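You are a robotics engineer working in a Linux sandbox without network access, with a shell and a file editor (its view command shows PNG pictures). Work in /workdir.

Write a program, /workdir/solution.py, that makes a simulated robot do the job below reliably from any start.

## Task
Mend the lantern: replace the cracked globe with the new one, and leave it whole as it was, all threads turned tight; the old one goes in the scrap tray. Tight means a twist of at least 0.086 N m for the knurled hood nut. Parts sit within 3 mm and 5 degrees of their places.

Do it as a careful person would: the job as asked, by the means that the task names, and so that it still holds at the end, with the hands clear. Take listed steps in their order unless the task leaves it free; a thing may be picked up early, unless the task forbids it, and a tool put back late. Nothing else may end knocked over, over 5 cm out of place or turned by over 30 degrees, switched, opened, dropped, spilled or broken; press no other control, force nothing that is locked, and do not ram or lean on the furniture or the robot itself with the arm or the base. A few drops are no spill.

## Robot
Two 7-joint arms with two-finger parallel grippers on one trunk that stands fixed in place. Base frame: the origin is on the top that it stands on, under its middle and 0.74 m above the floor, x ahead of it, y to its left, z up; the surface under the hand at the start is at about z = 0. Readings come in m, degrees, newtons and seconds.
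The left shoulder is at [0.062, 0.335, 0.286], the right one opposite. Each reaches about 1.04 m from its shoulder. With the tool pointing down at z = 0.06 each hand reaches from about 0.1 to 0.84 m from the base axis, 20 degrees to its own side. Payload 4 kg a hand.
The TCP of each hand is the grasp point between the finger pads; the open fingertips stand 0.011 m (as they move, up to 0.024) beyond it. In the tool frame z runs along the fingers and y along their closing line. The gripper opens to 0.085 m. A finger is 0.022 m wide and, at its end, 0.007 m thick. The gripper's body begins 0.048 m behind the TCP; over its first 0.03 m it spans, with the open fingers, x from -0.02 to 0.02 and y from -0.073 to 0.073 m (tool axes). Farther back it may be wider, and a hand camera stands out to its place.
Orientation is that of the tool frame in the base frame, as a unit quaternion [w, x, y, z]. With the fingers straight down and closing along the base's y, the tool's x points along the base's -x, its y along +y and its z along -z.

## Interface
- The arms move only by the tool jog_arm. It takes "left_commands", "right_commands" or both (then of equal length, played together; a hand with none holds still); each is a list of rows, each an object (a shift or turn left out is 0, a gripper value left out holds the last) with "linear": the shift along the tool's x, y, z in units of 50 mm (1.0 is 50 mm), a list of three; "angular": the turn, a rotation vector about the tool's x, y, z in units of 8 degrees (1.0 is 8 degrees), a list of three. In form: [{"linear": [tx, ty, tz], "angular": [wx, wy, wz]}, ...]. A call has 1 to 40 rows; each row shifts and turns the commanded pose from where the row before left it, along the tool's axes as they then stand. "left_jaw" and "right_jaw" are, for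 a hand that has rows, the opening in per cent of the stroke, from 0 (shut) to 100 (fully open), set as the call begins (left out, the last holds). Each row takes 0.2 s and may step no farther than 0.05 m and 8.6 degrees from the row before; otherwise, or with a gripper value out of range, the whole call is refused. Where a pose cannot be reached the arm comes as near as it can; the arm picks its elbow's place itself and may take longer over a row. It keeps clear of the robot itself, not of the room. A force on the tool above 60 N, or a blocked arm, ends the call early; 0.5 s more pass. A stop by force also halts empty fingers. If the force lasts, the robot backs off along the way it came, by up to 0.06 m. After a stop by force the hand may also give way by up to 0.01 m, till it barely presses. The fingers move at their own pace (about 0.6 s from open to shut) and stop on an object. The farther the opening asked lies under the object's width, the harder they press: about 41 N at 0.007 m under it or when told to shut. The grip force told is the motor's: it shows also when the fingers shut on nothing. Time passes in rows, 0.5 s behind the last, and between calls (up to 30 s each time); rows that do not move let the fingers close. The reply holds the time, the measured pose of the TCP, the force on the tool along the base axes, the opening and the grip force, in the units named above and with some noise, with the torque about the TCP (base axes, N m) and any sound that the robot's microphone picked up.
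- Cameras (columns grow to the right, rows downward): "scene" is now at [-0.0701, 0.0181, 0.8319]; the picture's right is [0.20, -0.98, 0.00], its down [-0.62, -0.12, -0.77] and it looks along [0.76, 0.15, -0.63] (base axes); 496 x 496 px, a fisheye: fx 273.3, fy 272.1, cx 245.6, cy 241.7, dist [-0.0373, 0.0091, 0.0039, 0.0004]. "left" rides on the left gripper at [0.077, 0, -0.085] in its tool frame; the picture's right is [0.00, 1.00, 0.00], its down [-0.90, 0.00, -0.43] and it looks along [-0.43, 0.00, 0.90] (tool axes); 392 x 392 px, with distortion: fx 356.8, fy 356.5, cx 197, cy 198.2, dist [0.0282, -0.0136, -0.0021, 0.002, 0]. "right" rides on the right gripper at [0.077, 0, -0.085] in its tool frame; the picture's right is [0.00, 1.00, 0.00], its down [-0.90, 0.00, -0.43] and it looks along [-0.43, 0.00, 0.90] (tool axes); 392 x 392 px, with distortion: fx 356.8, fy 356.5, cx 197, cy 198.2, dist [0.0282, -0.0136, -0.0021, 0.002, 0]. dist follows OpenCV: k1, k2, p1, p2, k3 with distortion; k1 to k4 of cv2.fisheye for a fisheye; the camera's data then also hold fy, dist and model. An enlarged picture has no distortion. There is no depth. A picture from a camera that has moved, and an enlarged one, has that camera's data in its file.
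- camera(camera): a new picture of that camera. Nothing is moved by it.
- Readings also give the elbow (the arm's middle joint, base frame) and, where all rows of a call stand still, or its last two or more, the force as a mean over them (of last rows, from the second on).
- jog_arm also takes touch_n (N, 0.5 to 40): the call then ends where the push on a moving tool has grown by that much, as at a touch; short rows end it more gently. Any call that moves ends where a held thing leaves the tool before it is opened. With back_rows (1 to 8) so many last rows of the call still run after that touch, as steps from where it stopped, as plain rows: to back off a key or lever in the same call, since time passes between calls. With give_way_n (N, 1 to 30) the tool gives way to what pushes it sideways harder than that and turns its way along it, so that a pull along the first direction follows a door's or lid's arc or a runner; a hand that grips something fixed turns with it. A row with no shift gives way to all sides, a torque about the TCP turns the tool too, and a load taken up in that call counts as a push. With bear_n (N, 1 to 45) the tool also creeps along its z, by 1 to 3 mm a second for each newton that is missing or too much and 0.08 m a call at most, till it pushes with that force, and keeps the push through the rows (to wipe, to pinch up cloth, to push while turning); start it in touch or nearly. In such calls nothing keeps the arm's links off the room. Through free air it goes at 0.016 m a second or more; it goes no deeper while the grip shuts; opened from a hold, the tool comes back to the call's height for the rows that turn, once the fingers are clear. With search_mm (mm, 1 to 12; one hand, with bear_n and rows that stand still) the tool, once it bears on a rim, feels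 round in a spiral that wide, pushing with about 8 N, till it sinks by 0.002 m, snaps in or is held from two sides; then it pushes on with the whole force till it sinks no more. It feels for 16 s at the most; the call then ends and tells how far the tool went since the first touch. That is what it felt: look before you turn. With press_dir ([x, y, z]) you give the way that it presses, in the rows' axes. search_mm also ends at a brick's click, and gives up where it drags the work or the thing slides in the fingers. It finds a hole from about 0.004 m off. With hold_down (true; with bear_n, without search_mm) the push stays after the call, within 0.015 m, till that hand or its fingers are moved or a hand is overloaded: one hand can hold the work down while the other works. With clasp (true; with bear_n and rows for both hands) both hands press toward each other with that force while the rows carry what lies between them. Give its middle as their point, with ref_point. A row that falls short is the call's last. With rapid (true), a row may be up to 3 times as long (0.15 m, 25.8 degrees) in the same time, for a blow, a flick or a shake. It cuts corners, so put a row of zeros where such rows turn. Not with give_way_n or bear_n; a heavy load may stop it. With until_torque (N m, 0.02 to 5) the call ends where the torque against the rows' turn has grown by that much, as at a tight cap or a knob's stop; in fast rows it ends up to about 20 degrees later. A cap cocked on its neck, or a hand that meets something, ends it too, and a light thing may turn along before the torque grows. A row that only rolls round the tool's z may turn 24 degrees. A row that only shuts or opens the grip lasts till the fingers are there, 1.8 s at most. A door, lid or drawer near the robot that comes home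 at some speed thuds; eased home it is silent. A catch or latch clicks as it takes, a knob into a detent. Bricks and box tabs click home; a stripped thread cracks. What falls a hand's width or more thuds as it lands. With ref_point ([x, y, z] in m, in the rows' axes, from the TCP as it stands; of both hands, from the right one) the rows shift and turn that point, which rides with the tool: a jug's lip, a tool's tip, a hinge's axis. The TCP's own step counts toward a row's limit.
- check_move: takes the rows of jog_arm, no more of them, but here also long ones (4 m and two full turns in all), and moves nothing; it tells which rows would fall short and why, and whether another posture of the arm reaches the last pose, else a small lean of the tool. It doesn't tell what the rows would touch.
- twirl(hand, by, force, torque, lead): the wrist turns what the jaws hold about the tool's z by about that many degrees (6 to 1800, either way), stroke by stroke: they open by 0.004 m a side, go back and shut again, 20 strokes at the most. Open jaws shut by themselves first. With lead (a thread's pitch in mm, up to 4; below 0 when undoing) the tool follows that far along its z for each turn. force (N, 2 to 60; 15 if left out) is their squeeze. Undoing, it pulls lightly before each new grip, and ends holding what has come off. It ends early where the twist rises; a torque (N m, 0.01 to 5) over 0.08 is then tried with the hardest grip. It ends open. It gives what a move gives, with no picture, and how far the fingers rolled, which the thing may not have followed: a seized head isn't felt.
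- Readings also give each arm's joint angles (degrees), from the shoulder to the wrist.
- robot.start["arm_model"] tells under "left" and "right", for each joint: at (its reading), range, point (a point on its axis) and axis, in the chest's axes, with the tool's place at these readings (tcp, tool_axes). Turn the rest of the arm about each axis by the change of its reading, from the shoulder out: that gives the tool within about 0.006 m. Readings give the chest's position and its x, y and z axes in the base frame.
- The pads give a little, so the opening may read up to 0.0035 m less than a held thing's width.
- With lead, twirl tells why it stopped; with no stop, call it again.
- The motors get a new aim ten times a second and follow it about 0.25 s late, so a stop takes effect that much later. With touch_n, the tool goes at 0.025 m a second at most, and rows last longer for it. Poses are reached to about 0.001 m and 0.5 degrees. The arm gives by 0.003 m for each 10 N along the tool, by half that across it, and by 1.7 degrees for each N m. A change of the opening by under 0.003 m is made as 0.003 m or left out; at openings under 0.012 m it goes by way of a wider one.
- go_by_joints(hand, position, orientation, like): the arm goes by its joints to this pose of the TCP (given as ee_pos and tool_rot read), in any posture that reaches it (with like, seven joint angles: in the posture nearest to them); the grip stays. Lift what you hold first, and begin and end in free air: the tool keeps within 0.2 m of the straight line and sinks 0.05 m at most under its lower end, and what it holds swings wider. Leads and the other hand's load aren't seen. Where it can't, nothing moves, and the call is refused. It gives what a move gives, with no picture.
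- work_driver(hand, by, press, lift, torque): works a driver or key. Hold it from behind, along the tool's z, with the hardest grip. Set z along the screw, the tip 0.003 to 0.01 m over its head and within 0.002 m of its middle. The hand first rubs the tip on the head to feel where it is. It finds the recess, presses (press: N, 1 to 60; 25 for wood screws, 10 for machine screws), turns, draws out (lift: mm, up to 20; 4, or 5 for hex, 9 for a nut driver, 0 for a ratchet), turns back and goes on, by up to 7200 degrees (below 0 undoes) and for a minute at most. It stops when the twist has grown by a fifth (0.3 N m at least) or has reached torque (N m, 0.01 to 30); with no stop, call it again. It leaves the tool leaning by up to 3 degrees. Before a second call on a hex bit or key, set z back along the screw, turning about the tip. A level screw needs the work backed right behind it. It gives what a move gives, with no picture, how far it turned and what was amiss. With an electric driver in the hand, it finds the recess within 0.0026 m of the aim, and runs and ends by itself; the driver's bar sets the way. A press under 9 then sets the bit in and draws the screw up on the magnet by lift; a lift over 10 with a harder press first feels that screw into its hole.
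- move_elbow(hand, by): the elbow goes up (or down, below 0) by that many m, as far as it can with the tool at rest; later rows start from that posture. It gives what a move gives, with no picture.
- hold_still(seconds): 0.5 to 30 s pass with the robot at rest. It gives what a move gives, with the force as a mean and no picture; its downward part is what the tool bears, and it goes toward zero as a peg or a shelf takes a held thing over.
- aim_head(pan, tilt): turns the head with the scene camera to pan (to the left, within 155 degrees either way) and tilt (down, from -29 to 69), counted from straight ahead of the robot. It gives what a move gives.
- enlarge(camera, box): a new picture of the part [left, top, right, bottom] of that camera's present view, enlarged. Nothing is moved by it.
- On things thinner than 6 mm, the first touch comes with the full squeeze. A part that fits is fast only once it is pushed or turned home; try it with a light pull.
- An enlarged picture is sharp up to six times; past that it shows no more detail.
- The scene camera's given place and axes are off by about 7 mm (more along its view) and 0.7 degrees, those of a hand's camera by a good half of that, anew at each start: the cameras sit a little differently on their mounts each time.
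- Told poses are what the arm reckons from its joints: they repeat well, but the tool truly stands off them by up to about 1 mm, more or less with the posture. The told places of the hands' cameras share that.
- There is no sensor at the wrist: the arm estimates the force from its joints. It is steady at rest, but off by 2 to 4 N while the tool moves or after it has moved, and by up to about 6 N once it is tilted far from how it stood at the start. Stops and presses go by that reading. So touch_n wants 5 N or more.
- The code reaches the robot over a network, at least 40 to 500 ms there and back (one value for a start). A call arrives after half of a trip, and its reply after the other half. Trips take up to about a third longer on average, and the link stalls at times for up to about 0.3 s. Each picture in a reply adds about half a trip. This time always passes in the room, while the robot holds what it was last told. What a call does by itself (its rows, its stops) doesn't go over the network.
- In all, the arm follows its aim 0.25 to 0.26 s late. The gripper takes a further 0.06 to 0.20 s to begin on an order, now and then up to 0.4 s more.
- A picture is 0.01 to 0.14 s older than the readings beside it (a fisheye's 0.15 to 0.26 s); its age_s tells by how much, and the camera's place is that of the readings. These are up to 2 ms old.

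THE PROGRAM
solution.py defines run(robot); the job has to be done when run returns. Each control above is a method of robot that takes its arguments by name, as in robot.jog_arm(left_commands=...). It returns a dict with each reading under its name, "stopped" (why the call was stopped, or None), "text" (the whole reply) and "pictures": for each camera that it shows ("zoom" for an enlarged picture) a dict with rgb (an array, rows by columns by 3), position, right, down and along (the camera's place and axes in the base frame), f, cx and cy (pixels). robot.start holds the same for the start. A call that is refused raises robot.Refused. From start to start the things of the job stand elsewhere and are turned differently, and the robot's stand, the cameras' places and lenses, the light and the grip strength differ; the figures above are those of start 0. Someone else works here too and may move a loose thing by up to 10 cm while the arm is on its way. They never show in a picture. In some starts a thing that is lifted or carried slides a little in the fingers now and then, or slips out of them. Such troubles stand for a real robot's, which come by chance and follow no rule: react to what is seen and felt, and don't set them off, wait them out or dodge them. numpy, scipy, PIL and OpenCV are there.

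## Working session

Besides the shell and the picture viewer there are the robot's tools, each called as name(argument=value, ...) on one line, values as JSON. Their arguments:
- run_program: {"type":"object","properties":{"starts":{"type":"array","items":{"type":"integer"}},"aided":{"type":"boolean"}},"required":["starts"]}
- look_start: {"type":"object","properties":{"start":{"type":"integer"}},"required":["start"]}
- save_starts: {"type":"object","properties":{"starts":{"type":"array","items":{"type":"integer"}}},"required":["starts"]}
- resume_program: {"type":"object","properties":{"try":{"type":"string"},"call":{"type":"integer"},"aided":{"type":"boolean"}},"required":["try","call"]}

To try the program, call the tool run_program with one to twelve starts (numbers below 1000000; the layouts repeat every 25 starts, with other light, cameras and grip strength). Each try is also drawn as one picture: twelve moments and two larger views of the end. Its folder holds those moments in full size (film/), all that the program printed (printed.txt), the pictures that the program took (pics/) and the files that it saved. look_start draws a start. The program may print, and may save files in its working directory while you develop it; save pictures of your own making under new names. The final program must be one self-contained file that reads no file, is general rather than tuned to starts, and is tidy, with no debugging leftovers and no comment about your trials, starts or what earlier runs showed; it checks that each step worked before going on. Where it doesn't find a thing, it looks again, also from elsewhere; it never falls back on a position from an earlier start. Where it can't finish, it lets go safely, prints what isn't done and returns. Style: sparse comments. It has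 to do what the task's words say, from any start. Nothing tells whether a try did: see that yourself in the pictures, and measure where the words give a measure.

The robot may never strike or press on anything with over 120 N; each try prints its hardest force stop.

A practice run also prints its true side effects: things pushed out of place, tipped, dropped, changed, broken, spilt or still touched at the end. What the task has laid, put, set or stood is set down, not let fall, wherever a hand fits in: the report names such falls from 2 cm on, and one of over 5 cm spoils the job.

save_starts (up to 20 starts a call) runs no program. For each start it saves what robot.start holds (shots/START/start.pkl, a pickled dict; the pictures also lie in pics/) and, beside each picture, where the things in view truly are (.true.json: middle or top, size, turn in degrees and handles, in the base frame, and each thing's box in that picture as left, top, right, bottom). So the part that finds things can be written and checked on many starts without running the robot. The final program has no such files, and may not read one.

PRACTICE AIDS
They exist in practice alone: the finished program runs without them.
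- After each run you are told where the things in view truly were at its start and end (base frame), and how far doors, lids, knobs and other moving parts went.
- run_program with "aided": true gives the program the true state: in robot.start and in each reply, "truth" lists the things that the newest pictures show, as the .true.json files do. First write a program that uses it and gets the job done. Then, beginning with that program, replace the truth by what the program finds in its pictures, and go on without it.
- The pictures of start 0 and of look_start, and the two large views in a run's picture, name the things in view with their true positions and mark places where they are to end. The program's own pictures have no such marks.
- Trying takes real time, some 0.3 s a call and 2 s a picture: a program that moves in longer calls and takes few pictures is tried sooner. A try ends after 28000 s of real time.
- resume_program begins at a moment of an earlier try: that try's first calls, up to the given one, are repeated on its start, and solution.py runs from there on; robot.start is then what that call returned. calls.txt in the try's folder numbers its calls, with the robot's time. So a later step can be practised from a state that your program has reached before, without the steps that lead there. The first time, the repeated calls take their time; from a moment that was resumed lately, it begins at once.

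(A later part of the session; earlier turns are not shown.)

run_program(starts=[607,657,651,652,654,656,659,661,666,669,671,673])

```text
start 607: the program ran to its end; ended at 917 s after 337 calls; force stops 0; side effects: none; picture: runs/036_start607/film.png
truly, at the start (base frame, m): lantern burner middle [0.558, -0.001, 0.089], turned -162.0 degrees; new globe middle [0.904, -0.097, 0.033], turned 170.0 degrees; globe guard middle [0.558, -0.001, 0.11], turned -162.0 degrees; lantern hood middle [0.558, -0.001, 0.155], turned -162.0 degrees; knurled hood nut middle [0.558, -0.001, 0.175], turned -162.0 degrees; cracked globe middle [0.558, -0.001, 0.109], turned -162.0 degrees; scrap tray top [0.18, -0.01, 0.004], turned -180.0 degrees; lantern leaflet middle [0.485, -0.243, 0.133], turned -171.0 degrees
truly, at the end (base frame, m): lantern burner middle [0.558, -0.001, 0.089], turned -162.0 degrees; new globe middle [0.559, -0.001, 0.109], turned 169.0 degrees; globe guard middle [0.559, -0.002, 0.11], turned -162.0 degrees; lantern hood middle [0.559, -0.001, 0.155], turned -162.0 degrees; knurled hood nut middle [0.558, -0.001, 0.175], turned 96.0 degrees; cracked globe middle [0.187, -0.009, 0.037], turned -162.0 degrees
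truly, parts that move: starch caddy lid turns from 0 (shut) to 105 (open) degrees: -0 at the start, -0 to -0 on the way, -0 at the end
trying again: the nut is not between the fingers
trying again: the nut is not where it was

start 657: the program ran to its end; ended at 902 s after 330 calls; force stops 0; side effects: none; picture: runs/036_start657/film.png
truly, at the start (base frame, m): lantern burner middle [0.558, 0.0, 0.089], turned -162.0 degrees; new globe middle [0.904, -0.097, 0.033], turned 170.0 degrees; globe guard middle [0.558, 0.0, 0.11], turned -162.0 degrees; lantern hood middle [0.558, 0.0, 0.155], turned -162.0 degrees; knurled hood nut middle [0.558, 0.0, 0.175], turned -162.0 degrees; cracked globe middle [0.558, 0.0, 0.109], turned -162.0 degrees; scrap tray top [0.18, -0.01, 0.004], turned -180.0 degrees; lantern leaflet middle [0.485, -0.243, 0.133], turned -171.0 degrees
truly, at the end (base frame, m): lantern burner middle [0.557, 0.0, 0.089], turned 71.0 degrees; new globe middle [0.557, -0.001, 0.109], turned 170.0 degrees; globe guard middle [0.557, 0.0, 0.11], turned 72.0 degrees; lantern hood middle [0.557, 0.0, 0.155], turned 71.0 degrees; knurled hood nut middle [0.557, 0.0, 0.175], turned 155.0 degrees; cracked globe middle [0.175, -0.018, 0.037], turned 69.0 degrees; scrap tray top [0.18, -0.01, 0.004], turned -180.0 degrees
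truly, parts that move: starch caddy lid turns from 0 (shut) to 105 (open) degrees: -0 at the start, -0 to -0 on the way, -0 at the end

start 651: the program ran to its end; ended at 884 s after 345 calls; force stops 0; side effects: none; picture: runs/036_start651/film.png
truly, at the start (base frame, m): lantern burner middle [0.239, 0.01, 0.089], turned -88.0 degrees; new globe middle [0.19, 0.368, 0.033], turned 32.0 degrees; globe guard middle [0.239, 0.01, 0.11], turned -88.0 degrees; lantern hood middle [0.239, 0.01, 0.155], turned -88.0 degrees; knurled hood nut middle [0.239, 0.01, 0.175], turned -88.0 degrees; cracked globe middle [0.239, 0.01, 0.109], turned -88.0 degrees; scrap tray top [0.26, -0.37, 0.004], turned -90.0 degrees; lantern leaflet middle [0.503, -0.171, 0.133], turned -95.0 degrees
truly, at the end (base frame, m): lantern burner middle [0.239, 0.01, 0.089], turned -88.0 degrees; new globe middle [0.24, 0.01, 0.109], turned 25.0 degrees; globe guard middle [0.24, 0.009, 0.11], turned -85.0 degrees; lantern hood middle [0.239, 0.01, 0.155], turned -92.0 degrees; knurled hood nut middle [0.239, 0.01, 0.175], turned -81.0 degrees; cracked globe middle [0.255, -0.371, 0.037], turned -88.0 degrees; scrap tray top [0.26, -0.37, 0.004], turned -90.0 degrees
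truly, parts that move: starch caddy lid turns from 0 (shut) to 105 (open) degrees: -0 at the start, -0 to -0 on the way, -0 at the end
trying again: stopped in row 5 (left hand): the held thing left the tool; the commanded pose is now the measured one

start 652: the program ran to its end; ended at 865 s after 312 calls; force stops 0; side effects: none; picture: runs/036_start652/film.png
truly, at the start (base frame, m): lantern burner middle [0.417, 0.054, 0.089], turned 44.0 degrees; new globe middle [0.254, -0.088, 0.033], turned -116.0 degrees; globe guard middle [0.417, 0.054, 0.11], turned 44.0 degrees; lantern hood middle [0.417, 0.054, 0.155], turned 44.0 degrees; knurled hood nut middle [0.417, 0.054, 0.175], turned 44.0 degrees; cracked globe middle [0.417, 0.054, 0.109], turned 44.0 degrees; scrap tray top [0.72, 0.01, 0.004], turned 0.0 degrees; lantern leaflet middle [0.563, 0.312, 0.133], turned 5.0 degrees
truly, at the end (base frame, m): lantern burner middle [0.417, 0.054, 0.089], turned 43.0 degrees; new globe middle [0.417, 0.054, 0.109], turned -111.0 degrees; globe guard middle [0.417, 0.054, 0.11], turned 40.0 degrees; lantern hood middle [0.418, 0.054, 0.155], turned 47.0 degrees; knurled hood nut middle [0.417, 0.054, 0.175], turned 137.0 degrees; cracked globe middle [0.708, 0.014, 0.037], turned 43.0 degrees; scrap tray top [0.72, 0.01, 0.004], turned 0.0 degrees
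truly, parts that move: starch caddy lid turns from 0 (shut) to 105 (open) degrees: -0 at the start, -0 to -0 on the way, -0 at the end
trying again: stopped in row 5 (left hand): the held thing left the tool; the commanded pose is now the measured one
trying again: stopped in row 6 (left hand): the held thing left the tool; the commanded pose is now the measured one

start 654: the program ran to its end; ended at 753 s after 293 calls; force stops 0; side effects: none; picture: runs/036_start654/film.png
truly, at the start (base frame, m): lantern burner middle [0.308, 0.053, 0.089], turned -145.0 degrees; new globe middle [0.313, 0.228, 0.033], turned 92.0 degrees; globe guard middle [0.308, 0.053, 0.11], turned -145.0 degrees; lantern hood middle [0.308, 0.053, 0.155], turned -145.0 degrees; knurled hood nut middle [0.308, 0.053, 0.175], turned -145.0 degrees; cracked globe middle [0.308, 0.053, 0.109], turned -145.0 degrees; scrap tray top [0.36, -0.27, 0.004], turned -90.0 degrees; lantern leaflet middle [0.593, -0.116, 0.133], turned -108.0 degrees; scrap tray middle [0.36, -0.27, 0.013], turned -90.0 degrees
truly, at the end (base frame, m): lantern burner middle [0.308, 0.053, 0.089], turned -141.0 degrees; new globe middle [0.309, 0.053, 0.109], turned 96.0 degrees; globe guard middle [0.308, 0.054, 0.11], turned -140.0 degrees; lantern hood middle [0.308, 0.053, 0.155], turned -132.0 degrees; knurled hood nut middle [0.308, 0.053, 0.175], turned 42.0 degrees; cracked globe middle [0.361, -0.274, 0.037], turned -145.0 degrees; scrap tray top [0.36, -0.27, 0.004], turned -90.0 degrees
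truly, parts that move: starch caddy lid turns from 0 (shut) to 105 (open) degrees: -0 at the start, -0 to -0 on the way, -0 at the end
trying again: stopped in row 14 (right hand): the held thing left the tool; the commanded pose is now the measured one
trying again: the hood has slipped out
trying again: stopped in row 6 (right hand): the held thing left the tool; the commanded pose is now the measured one

start 656: the program ran to its end; ended at 834 s after 309 calls; force stops 0; side effects: none; picture: runs/036_start656/film.png
truly, at the start (base frame, m): lantern burner middle [0.302, 0.157, 0.089], turned -121.0 degrees; new globe middle [0.242, 0.313, 0.033], turned 162.0 degrees; globe guard middle [0.302, 0.157, 0.11], turned -121.0 degrees; lantern hood middle [0.302, 0.157, 0.155], turned -121.0 degrees; knurled hood nut middle [0.302, 0.157, 0.175], turned -121.0 degrees; cracked globe middle [0.302, 0.157, 0.109], turned -121.0 degrees; scrap tray top [0.064, -0.163, 0.004], turned -135.0 degrees; lantern leaflet middle [0.509, -0.064, 0.133], turned -132.0 degrees; starch caddy lid middle [0.652, 0.498, 0.094], turned to -0.0 degrees (shut 0.0, open 105.0); starch caddy middle [0.651, 0.495, 0.045], turned 148.0 degrees
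truly, at the end (base frame, m): lantern burner middle [0.303, 0.157, 0.089], turned -124.0 degrees; new globe middle [0.302, 0.157, 0.109], turned 163.0 degrees; globe guard middle [0.302, 0.157, 0.11], turned -125.0 degrees; lantern hood middle [0.303, 0.157, 0.155], turned -125.0 degrees; knurled hood nut middle [0.303, 0.157, 0.175], turned -78.0 degrees; cracked globe middle [0.058, -0.153, 0.037], turned -103.0 degrees; scrap tray top [0.064, -0.163, 0.004], turned -135.0 degrees
truly, parts that move: starch caddy lid turns from 0 (shut) to 105 (open) degrees: -0 at the start, -0 to -0 on the way, -0 at the end

start 659: the program ran to its end; ended at 747 s after 299 calls; force stops 0; side effects: none; picture: runs/036_start659/film.png
truly, at the start (base frame, m): lantern burner middle [0.361, 0.134, 0.089], turned -108.0 degrees; new globe middle [0.305, 0.274, 0.033], turned -92.0 degrees; globe guard middle [0.361, 0.134, 0.11], turned -108.0 degrees; lantern hood middle [0.361, 0.134, 0.155], turned -108.0 degrees; knurled hood nut middle [0.361, 0.134, 0.175], turned -108.0 degrees; cracked globe middle [0.361, 0.134, 0.109], turned -108.0 degrees; scrap tray top [0.36, -0.27, 0.004], turned -90.0 degrees; lantern leaflet middle [0.599, 0.097, 0.133], turned -104.0 degrees; scrap tray middle [0.36, -0.27, 0.013], turned -90.0 degrees; starch caddy lid middle [0.31, 0.613, 0.094], turned to -0.0 degrees (shut 0.0, open 105.0)
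truly, at the end (base frame, m): lantern burner middle [0.362, 0.136, 0.089], turned -109.0 degrees; new globe middle [0.362, 0.136, 0.109], turned -92.0 degrees; globe guard middle [0.361, 0.136, 0.11], turned -117.0 degrees; lantern hood middle [0.362, 0.136, 0.155], turned -107.0 degrees; knurled hood nut middle [0.362, 0.136, 0.175], turned 171.0 degrees; cracked globe middle [0.358, -0.274, 0.037], turned -108.0 degrees; scrap tray top [0.36, -0.27, 0.004], turned -90.0 degrees
truly, parts that move: starch caddy lid turns from 0 (shut) to 105 (open) degrees: -0 at the start, -0 to -0 on the way, -0 at the end
trying again: the guard is not between the fingers
trying again: the guard is not where it was

start 661: the program ran to its end; ended at 888 s after 327 calls; force stops 0; side effects: none; picture: runs/036_start661/film.png
truly, at the start (base frame, m): lantern burner middle [0.233, 0.302, 0.089], turned -65.0 degrees; new globe middle [0.218, 0.012, 0.033], turned -99.0 degrees; globe guard middle [0.233, 0.302, 0.11], turned -65.0 degrees; lantern hood middle [0.233, 0.302, 0.155], turned -65.0 degrees; knurled hood nut middle [0.233, 0.302, 0.175], turned -65.0 degrees; cracked globe middle [0.233, 0.302, 0.109], turned -65.0 degrees; scrap tray top [0.31, -0.32, 0.004], turned -90.0 degrees; lantern leaflet middle [0.581, -0.037, 0.133], turned -86.0 degrees; starch caddy lid middle [0.26, 0.563, 0.094], turned to -0.0 degrees (shut 0.0, open 105.0); starch caddy middle [0.26, 0.56, 0.045], turned -167.0 degrees
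truly, at the end (base frame, m): lantern burner middle [0.233, 0.302, 0.089], turned -67.0 degrees; new globe middle [0.233, 0.301, 0.109], turned -99.0 degrees; globe guard middle [0.233, 0.301, 0.11], turned -67.0 degrees; lantern hood middle [0.233, 0.301, 0.155], turned -66.0 degrees; knurled hood nut middle [0.233, 0.302, 0.175], turned -130.0 degrees; cracked globe middle [0.302, -0.334, 0.037], turned -69.0 degrees; scrap tray top [0.31, -0.32, 0.004], turned -90.0 degrees
truly, parts that move: starch caddy lid turns from 0 (shut) to 105 (open) degrees: -0 at the start, -0 to -0 on the way, -0 at the end

start 666: the program ran to its end; ended at 793 s after 259 calls; force stops 0; side effects: none; picture: runs/036_start666/film.png
truly, at the start (base frame, m): lantern burner middle [0.177, 0.166, 0.089], turned -99.0 degrees; new globe middle [0.335, 0.355, 0.033], turned -132.0 degrees; globe guard middle [0.177, 0.166, 0.11], turned -99.0 degrees; lantern hood middle [0.177, 0.166, 0.155], turned -99.0 degrees; knurled hood nut middle [0.177, 0.166, 0.175], turned -99.0 degrees; scrap tray top [0.36, -0.27, 0.004], turned -90.0 degrees; starch caddy lid middle [0.309, 0.613, 0.094], turned to -0.0 degrees (shut 0.0, open 105.0); lantern leaflet middle [0.627, -0.125, 0.133], turned -100.0 degrees; starch caddy middle [0.31, 0.61, 0.045], turned -167.0 degrees; scrap tray middle [0.36, -0.27, 0.013], turned -90.0 degrees
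truly, at the end (base frame, m): lantern burner middle [0.177, 0.166, 0.089], turned -99.0 degrees; new globe middle [0.177, 0.165, 0.109], turned -132.0 degrees; globe guard middle [0.178, 0.165, 0.11], turned -100.0 degrees; lantern hood middle [0.178, 0.166, 0.155], turned -101.0 degrees; knurled hood nut middle [0.177, 0.166, 0.175], turned 84.0 degrees; cracked globe middle [0.364, -0.272, 0.037], turned -99.0 degrees; scrap tray top [0.36, -0.27, 0.004], turned -90.0 degrees
truly, parts that move: starch caddy lid turns from 0 (shut) to 105 (open) degrees: -0 at the start, -0 to -0 on the way, -0 at the end

start 669: the program ran to its end; ended at 791 s after 309 calls; force stops 0; side effects: none; picture: runs/036_start669/film.png
truly, at the start (base frame, m): lantern burner middle [0.479, 0.133, 0.089], turned -147.0 degrees; new globe middle [0.804, -0.046, 0.033], turned 15.0 degrees; globe guard middle [0.479, 0.133, 0.11], turned -147.0 degrees; lantern hood middle [0.479, 0.133, 0.155], turned -147.0 degrees; knurled hood nut middle [0.479, 0.133, 0.175], turned -147.0 degrees; cracked globe middle [0.479, 0.133, 0.109], turned -147.0 degrees; scrap tray top [0.23, -0.01, 0.004], turned -180.0 degrees; lantern leaflet middle [0.373, -0.269, 0.133], turned -174.0 degrees
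truly, at the end (base frame, m): lantern burner middle [0.478, 0.133, 0.089], turned -151.0 degrees; new globe middle [0.479, 0.133, 0.109], turned 13.0 degrees; globe guard middle [0.478, 0.133, 0.11], turned -146.0 degrees; lantern hood middle [0.478, 0.134, 0.155], turned -149.0 degrees; knurled hood nut middle [0.478, 0.133, 0.175], turned 178.0 degrees; cracked globe middle [0.235, -0.014, 0.037], turned -147.0 degrees
truly, parts that move: starch caddy lid turns from 0 (shut) to 105 (open) degrees: -0 at the start, -0 to -0 on the way, -0 at the end

start 671: the program ran to its end; ended at 735 s after 280 calls; force stops 0; side effects: none; picture: runs/036_start671/film.png
truly, at the start (base frame, m): lantern burner middle [0.393, -0.091, 0.089], turned 22.0 degrees; new globe middle [0.067, 0.133, 0.033], turned -51.0 degrees; globe guard middle [0.393, -0.091, 0.11], turned 22.0 degrees; lantern hood middle [0.393, -0.091, 0.155], turned 22.0 degrees; knurled hood nut middle [0.393, -0.091, 0.175], turned 22.0 degrees; cracked globe middle [0.393, -0.091, 0.109], turned 22.0 degrees; scrap tray top [0.72, 0.01, 0.004], turned 0.0 degrees; lantern leaflet middle [0.422, 0.307, 0.133], turned -5.0 degrees
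truly, at the end (base frame, m): lantern burner middle [0.393, -0.093, 0.089], turned 22.0 degrees; new globe middle [0.393, -0.092, 0.109], turned -48.0 degrees; globe guard middle [0.393, -0.093, 0.11], turned 23.0 degrees; lantern hood middle [0.392, -0.093, 0.155], turned 23.0 degrees; knurled hood nut middle [0.393, -0.093, 0.175], turned -152.0 degrees; cracked globe middle [0.709, 0.009, 0.037], turned 22.0 degrees; scrap tray top [0.72, 0.01, 0.004], turned 0.0 degrees
truly, parts that move: starch caddy lid turns from 0 (shut) to 105 (open) degrees: -0 at the start, -0 to -0 on the way, -0 at the end

start 673: the program ran to its end; ended at 757 s after 288 calls; force stops 0; side effects: none; picture: runs/036_start673/film.png
truly, at the start (base frame, m): lantern burner middle [0.38, -0.13, 0.089], turned 14.0 degrees; new globe middle [0.182, -0.032, 0.033], turned -34.0 degrees; globe guard middle [0.38, -0.13, 0.11], turned 14.0 degrees; lantern hood middle [0.38, -0.13, 0.155], turned 14.0 degrees; knurled hood nut middle [0.38, -0.13, 0.175], turned 14.0 degrees; cracked globe middle [0.38, -0.13, 0.109], turned 14.0 degrees; scrap tray top [0.72, 0.01, 0.004], turned 0.0 degrees; lantern leaflet middle [0.373, 0.182, 0.133], turned -4.0 degrees
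truly, at the end (base frame, m): lantern burner middle [0.381, -0.13, 0.089], turned 12.0 degrees; new globe middle [0.381, -0.13, 0.109], turned -33.0 degrees; globe guard middle [0.381, -0.131, 0.11], turned 11.0 degrees; lantern hood middle [0.381, -0.131, 0.155], turned 12.0 degrees; knurled hood nut middle [0.381, -0.13, 0.175], turned 30.0 degrees; cracked globe middle [0.715, 0.02, 0.037], turned 34.0 degrees; scrap tray top [0.72, 0.01, 0.004], turned 0.0 degrees
truly, parts that move: starch caddy lid turns from 0 (shut) to 105 (open) degrees: -0 at the start, -0 to -0 on the way, -0 at the end
trying again: the new globe is not where it was
```

```bash
cd /workdir && cat dev/build.sh && wc -l src/*.py && ls runs 2>/dev/null | tail -5; ls
```

```text
#!/bin/bash
cd /workdir; cat src/*.py > solution.py; [ "$1" = clean ] || cat dev/hook.py "$@" >> solution.py; python3 -c "import ast;ast.parse(open('solution.py').read())" && wc -l solution.py
   50 src/10_geometry.py
   80 src/20_pictures.py
  141 src/30_survey.py
  134 src/35_rings.py
   43 src/37_parts.py
  196 src/40_room.py
  139 src/50_arms.py
  725 src/60_job.py
 1508 total
036_start661
036_start666
036_start669
036_start671
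036_start673
dev
pics
runs
shots
solution.py
src
start0
```

```bash
cd /workdir && cat src/10_geometry.py src/20_pictures.py src/30_survey.py
```

```text
"""Mends the lantern: takes it apart, scraps the cracked globe and builds it up again round the new one."""
import itertools

import cv2
import numpy as np
from scipy.optimize import least_squares
from scipy.spatial.transform import Rotation

UP = np.array([0.0, 0.0, 1.0])
SIDE = {"left": 1, "right": -1}


class Trouble(Exception):
    """A step that cannot be finished."""


class NoWay(Trouble):
    """A move for which there is no room."""


class Missing(Trouble):
    """A part that no search has found."""


def unit(degrees):
    a = np.radians(degrees)
    return np.stack([np.cos(a), np.sin(a), np.zeros_like(a)], -1)


def heading(vectors):
    return np.degrees(np.arctan2(vectors[..., 1], vectors[..., 0]))


def at(xy, z):
    return np.array([xy[0], xy[1], z], float)


def wrap(degrees):
    return (degrees + 180) % 360 - 180


def grid(half, step):
    s = np.arange(-half, half + step / 2, step)
    return np.array([(x, y, 0.0) for x in s for y in s])


def circle(radius, z, n=8):
    return radius * unit(np.arange(n) * 360 / n) + z * UP


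# ---------------------------------------------------------------- pictures

class View:
    """A picture with its camera."""

    def __init__(self, pic, error=np.zeros(6)):
        self.pic = pic
        self.remount(error)
        self.focal = np.array([pic["f"], pic.get("fy", pic["f"])])
        self.centre = np.array([pic["cx"], pic["cy"]])
        self.log = np.log(cv2.GaussianBlur(np.asarray(pic["rgb"], np.float32), (0, 0), 0.7) + 12)
        self.size = self.log.shape[1::-1]

    def remount(self, error):
        """Corrects the told camera by a shift (mm) and a turn (degrees) in its own axes."""
        axes = np.array([self.pic[name] for name in ("right", "down", "along")], float)
        self.eye = self.pic["position"] + 0.001 * error[:3] @ axes
        self.axes = Rotation.from_rotvec(error[3:], degrees=True).as_matrix() @ axes
        return self

    def pixels(self, points):
        c = (points - self.eye) @ self.axes.T
        k = self.pic.get("dist")
        if self.pic.get("model") == "fisheye":
            r = np.hypot(c[..., 0], c[..., 1]) + 1e-9
            t = np.arctan2(r, c[..., 2])
            uv = c[..., :2] * (t * np.polyval([*k[3::-1], 1], t * t) / r)[..., None]
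        else:
            uv = c[..., :2] / np.maximum(c[..., 2:], 1e-4)
            if k is not None:
                u, v = uv[..., 0], uv[..., 1]
                r2 = np.minimum(u * u + v * v, 1.0)
                gain = 1 + r2 * (k[0] + r2 * (k[1] + r2 * k[4])) + 2 * (k[2] * v + k[3] * u).clip(-0.1, 0.1)
                uv = np.stack([u * gain + k[3] * r2, v * gain + k[2] * r2], -1)
        return uv * self.focal + self.centre

    def inside(self, uv, border=1):
        return np.all((uv >= border) & (uv <= np.array(self.size) - 1 - border), -1)

    def read(self, image, uv):
        uv = np.clip(uv, -9, 9999).astype(np.float32)
        flat = uv.reshape(-1, 2)
        rows = np.resize(flat, (len(flat) // 4096 + 1, 4096, 2))
        values = cv2.remap(image, rows, None, cv2.INTER_LINEAR, borderMode=cv2.BORDER_REPLICATE)
        return values.reshape(-1, *image.shape[2:])[:len(flat)].reshape(uv.shape[:-1] + image.shape[2:])

    def sample(self, image, points):
        return self.read(image, self.pixels(points))


def blueness(log):
    return log[..., 2] - (log[..., 0] + log[..., 1]) / 2


def redness(log):
    return log[..., 0] - log[..., 1]


def brassiness(log):
    """Yellow, or white where it glints."""
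    return np.maximum(log[..., 1] - log[..., 2], -darkness(log) / 2)


def darkness(log):
    return -log.mean(-1)


def sootiness(log):
    """Brown, or white where it glints."""
    return np.maximum(-blueness(log), -darkness(log) / 3)


def contrast(log):
    return np.linalg.norm(log, axis=-1)


def ramp(x, low, high):
    return np.clip((x - low) / (high - low), 0, 1).astype(np.float32)


# ---------------------------------------------------------------- the room, from the head camera

TABLE_SIZE = np.array([1.30, 0.85])
TRAY_SIZE, TRAY_FLOOR = np.array([0.15, 0.12]), 0.004
FEET = np.array([[0.062, 0.335, 0], [0.062, -0.335, 0], [0, 0, 0]])


class Frame:
    """A place on the table with a direction."""

    def __init__(self, middle, angle):
        self.middle, self.angle = at(middle, 0), angle
        self.axes = np.array([unit(angle), unit(angle + 90), UP])

    def local(self, points):
        return (points - self.middle) @ self.axes.T

    def world(self, points):
        return np.asarray(points) @ self.axes + self.middle

    def within(self, points, size):
        """How far inside a rectangle of that size the points lie."""
        return (size / 2 - np.abs(self.local(points)[..., :2])).min(-1)


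def best_rectangle(value, allowed, around, reach, size, band, step, angles):
    """The rectangle that has most of value(points) just within its edge and least just outside."""
    s = np.arange(-reach, reach, step)
    plane = np.stack([*np.meshgrid(s, s), np.zeros((len(s), len(s)))], -1)
    boxes = [tuple(int(side / step / 2) * 2 + 1 for side in size + grow) for grow in (-2 * band, 0, 2 * band)]
    areas = np.diff([np.prod(box) for box in boxes])
    best = (-np.inf, None)
    for angle in angles:
        points = Frame(around, angle).world(plane)
        image = value(points)
        sums = [cv2.boxFilter(image, -1, box, normalize=False, borderType=cv2.BORDER_REPLICATE) for box in boxes]
        score = (sums[1] - sums[0]) / areas[0] - (sums[2] - sums[1]) / areas[1] - ~allowed(points, angle)
        i = np.unravel_index(score.argmax(), score.shape)
        if score[i] > best[0]:
            best = (score[i], Frame(points[i], angle))
    return best


def best_pattern(view, pattern, places, angles):
    """Where a pattern of (image, weight, points) fits best."""
    best = (-np.inf, None)
    for angle in angles if len(places) else ():
        turn = Frame((0, 0), angle)
        anchors = places - turn.world(pattern[0][2].mean(0)) * [1, 1, 0]
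        score = sum(weight * view.sample(image, anchors[:, None] + turn.world(points)).mean(1)
                    for image, weight, points in pattern)
        if score.max() > best[0]:
            best = (score.max(), Frame(anchors[score.argmax()], angle))
    return best


def table_tint(view):
    """The picture's colours as measured against the table top in front of the robot."""
    return view.log - np.median(view.sample(view.log, grid(0.16, 0.01) + [0.2, 0, 0]), 0).astype(np.float32)


def off_table(tint):
    return ramp(np.hypot(blueness(tint), 0.5 * redness(tint)), 0.02, 0.08)


def find_table(view):
    tint = table_tint(view)
    top = 1 - ramp(np.abs(blueness(tint)) + 0.15 * darkness(tint), -0.05, 0.2)

    def value(points):
        return view.sample(top, points)

    def carries_robot(middles, angle):
        turn = Frame((0, 0), angle)
        return np.all([turn.within(foot - middles, TABLE_SIZE) > 0.01 for foot in FEET], 0)

    _, rough = best_rectangle(value, carries_robot, (0.3, 0), 1.1, TABLE_SIZE, 0.09, 0.015, range(0, 180, 3))
    return best_rectangle(value, carries_robot, rough.middle, 0.75, TABLE_SIZE, 0.03, 0.005,
                          rough.angle + np.arange(-4, 5))


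def table_places(table, step, border=0.0):
    u, v = (np.arange(border - side / 2, side / 2 - border, step) for side in TABLE_SIZE)
    return table.world(np.stack([*np.meshgrid(u, v), np.zeros((len(v), len(u)))], -1).reshape(-1, 3))


def on_page(points):
    """From across and up the leaflet's sloping page to the leaflet's frame."""
    u, v = np.asarray(points, float)[:, :2].T
    return np.stack([u, 0.5 * v - 0.0965, 0.866 * v], -1)


def colour_maps(view):
    tint = table_tint(view)
    red = ramp(redness(tint), 0.25, 0.5)
    dark = ramp(darkness(tint), 0.45, 0.9) * (1 - red)
    return red, dark, ramp(blueness(tint), 0.02, 0.08) * ramp(darkness(tint), 0.5, 0.2)


def find_leaflet(view, table):
    red, dark, paper = colour_maps(view)
    disc = [0.125, 0.066, 0]
    margin = list(itertools.product((-0.203, -0.095, 0.04, 0.203), (0.008, 0.06, 0.1, 0.2, 0.295)))
    beyond = [(u, -0.01) for u in np.linspace(-0.2, 0.2, 9)] + list(itertools.product((-0.222, 0.222), (0.01, 0.04)))
    pattern = [(red, 1, on_page(circle(0.026, 0) + disc)), (dark, 1, on_page(circle(0.048, 0) + disc)),
               (red, 1, on_page([(-0.028, 0.108), (0.154, 0.234), (-0.16, 0.022)])),
               (dark, 1, on_page([(-0.03, 0.024), (-0.155, 0.163)])),
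               (paper, 2, on_page(margin)), (paper, -2, on_page(beyond))]
    places = table_places(table, 0.005)
    places = places[view.sample(red, places + 0.057 * UP) > 0.3]
    score, leaflet = best_pattern(view, pattern, places, range(0, 360, 2))
    return score / 6, leaflet


def find_lantern(view, table):
    red, dark, _ = colour_maps(view)
    tint = table_tint(view)
    green = ramp(-redness(tint), 0.04, 0.1) * ramp(darkness(tint), 0.2, 0.4)
    front = unit(np.linspace(-50, 50, 5))
    pattern = [(red, 2, circle(0.034, 0.147, 12)), (red, -1, circle(0.056, 0.143, 12)),
               (dark, 1, 0.053 * front + 0.007 * UP), (green, 1, 0.046 * front + 0.035 * UP)]
    places = table_places(table, 0.004)
    places = places[view.sample(red, places + 0.147 * UP) > 0.1]
    score, lantern = best_pattern(view, pattern, places, range(90, 271, 15))
    return score / 4, lantern


def find_tray(view, table):
    tint = table_tint(view)
    steel = ramp(blueness(tint), 0.03, 0.1) * ramp(darkness(tint), -0.2, 0.2)

    def value(points):
        return view.sample(steel, points + 0.02 * UP)

    def free(middles, angle):
        apart = np.linalg.norm(middles[..., None, :] - FEET, axis=-1).min(-1) > 0.11
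        return apart & (table.within(middles, TABLE_SIZE) > 0.04)

    return best_rectangle(value, free, table.middle, 0.8, TRAY_SIZE, 0.025, 0.005, range(0, 180, 6))
```

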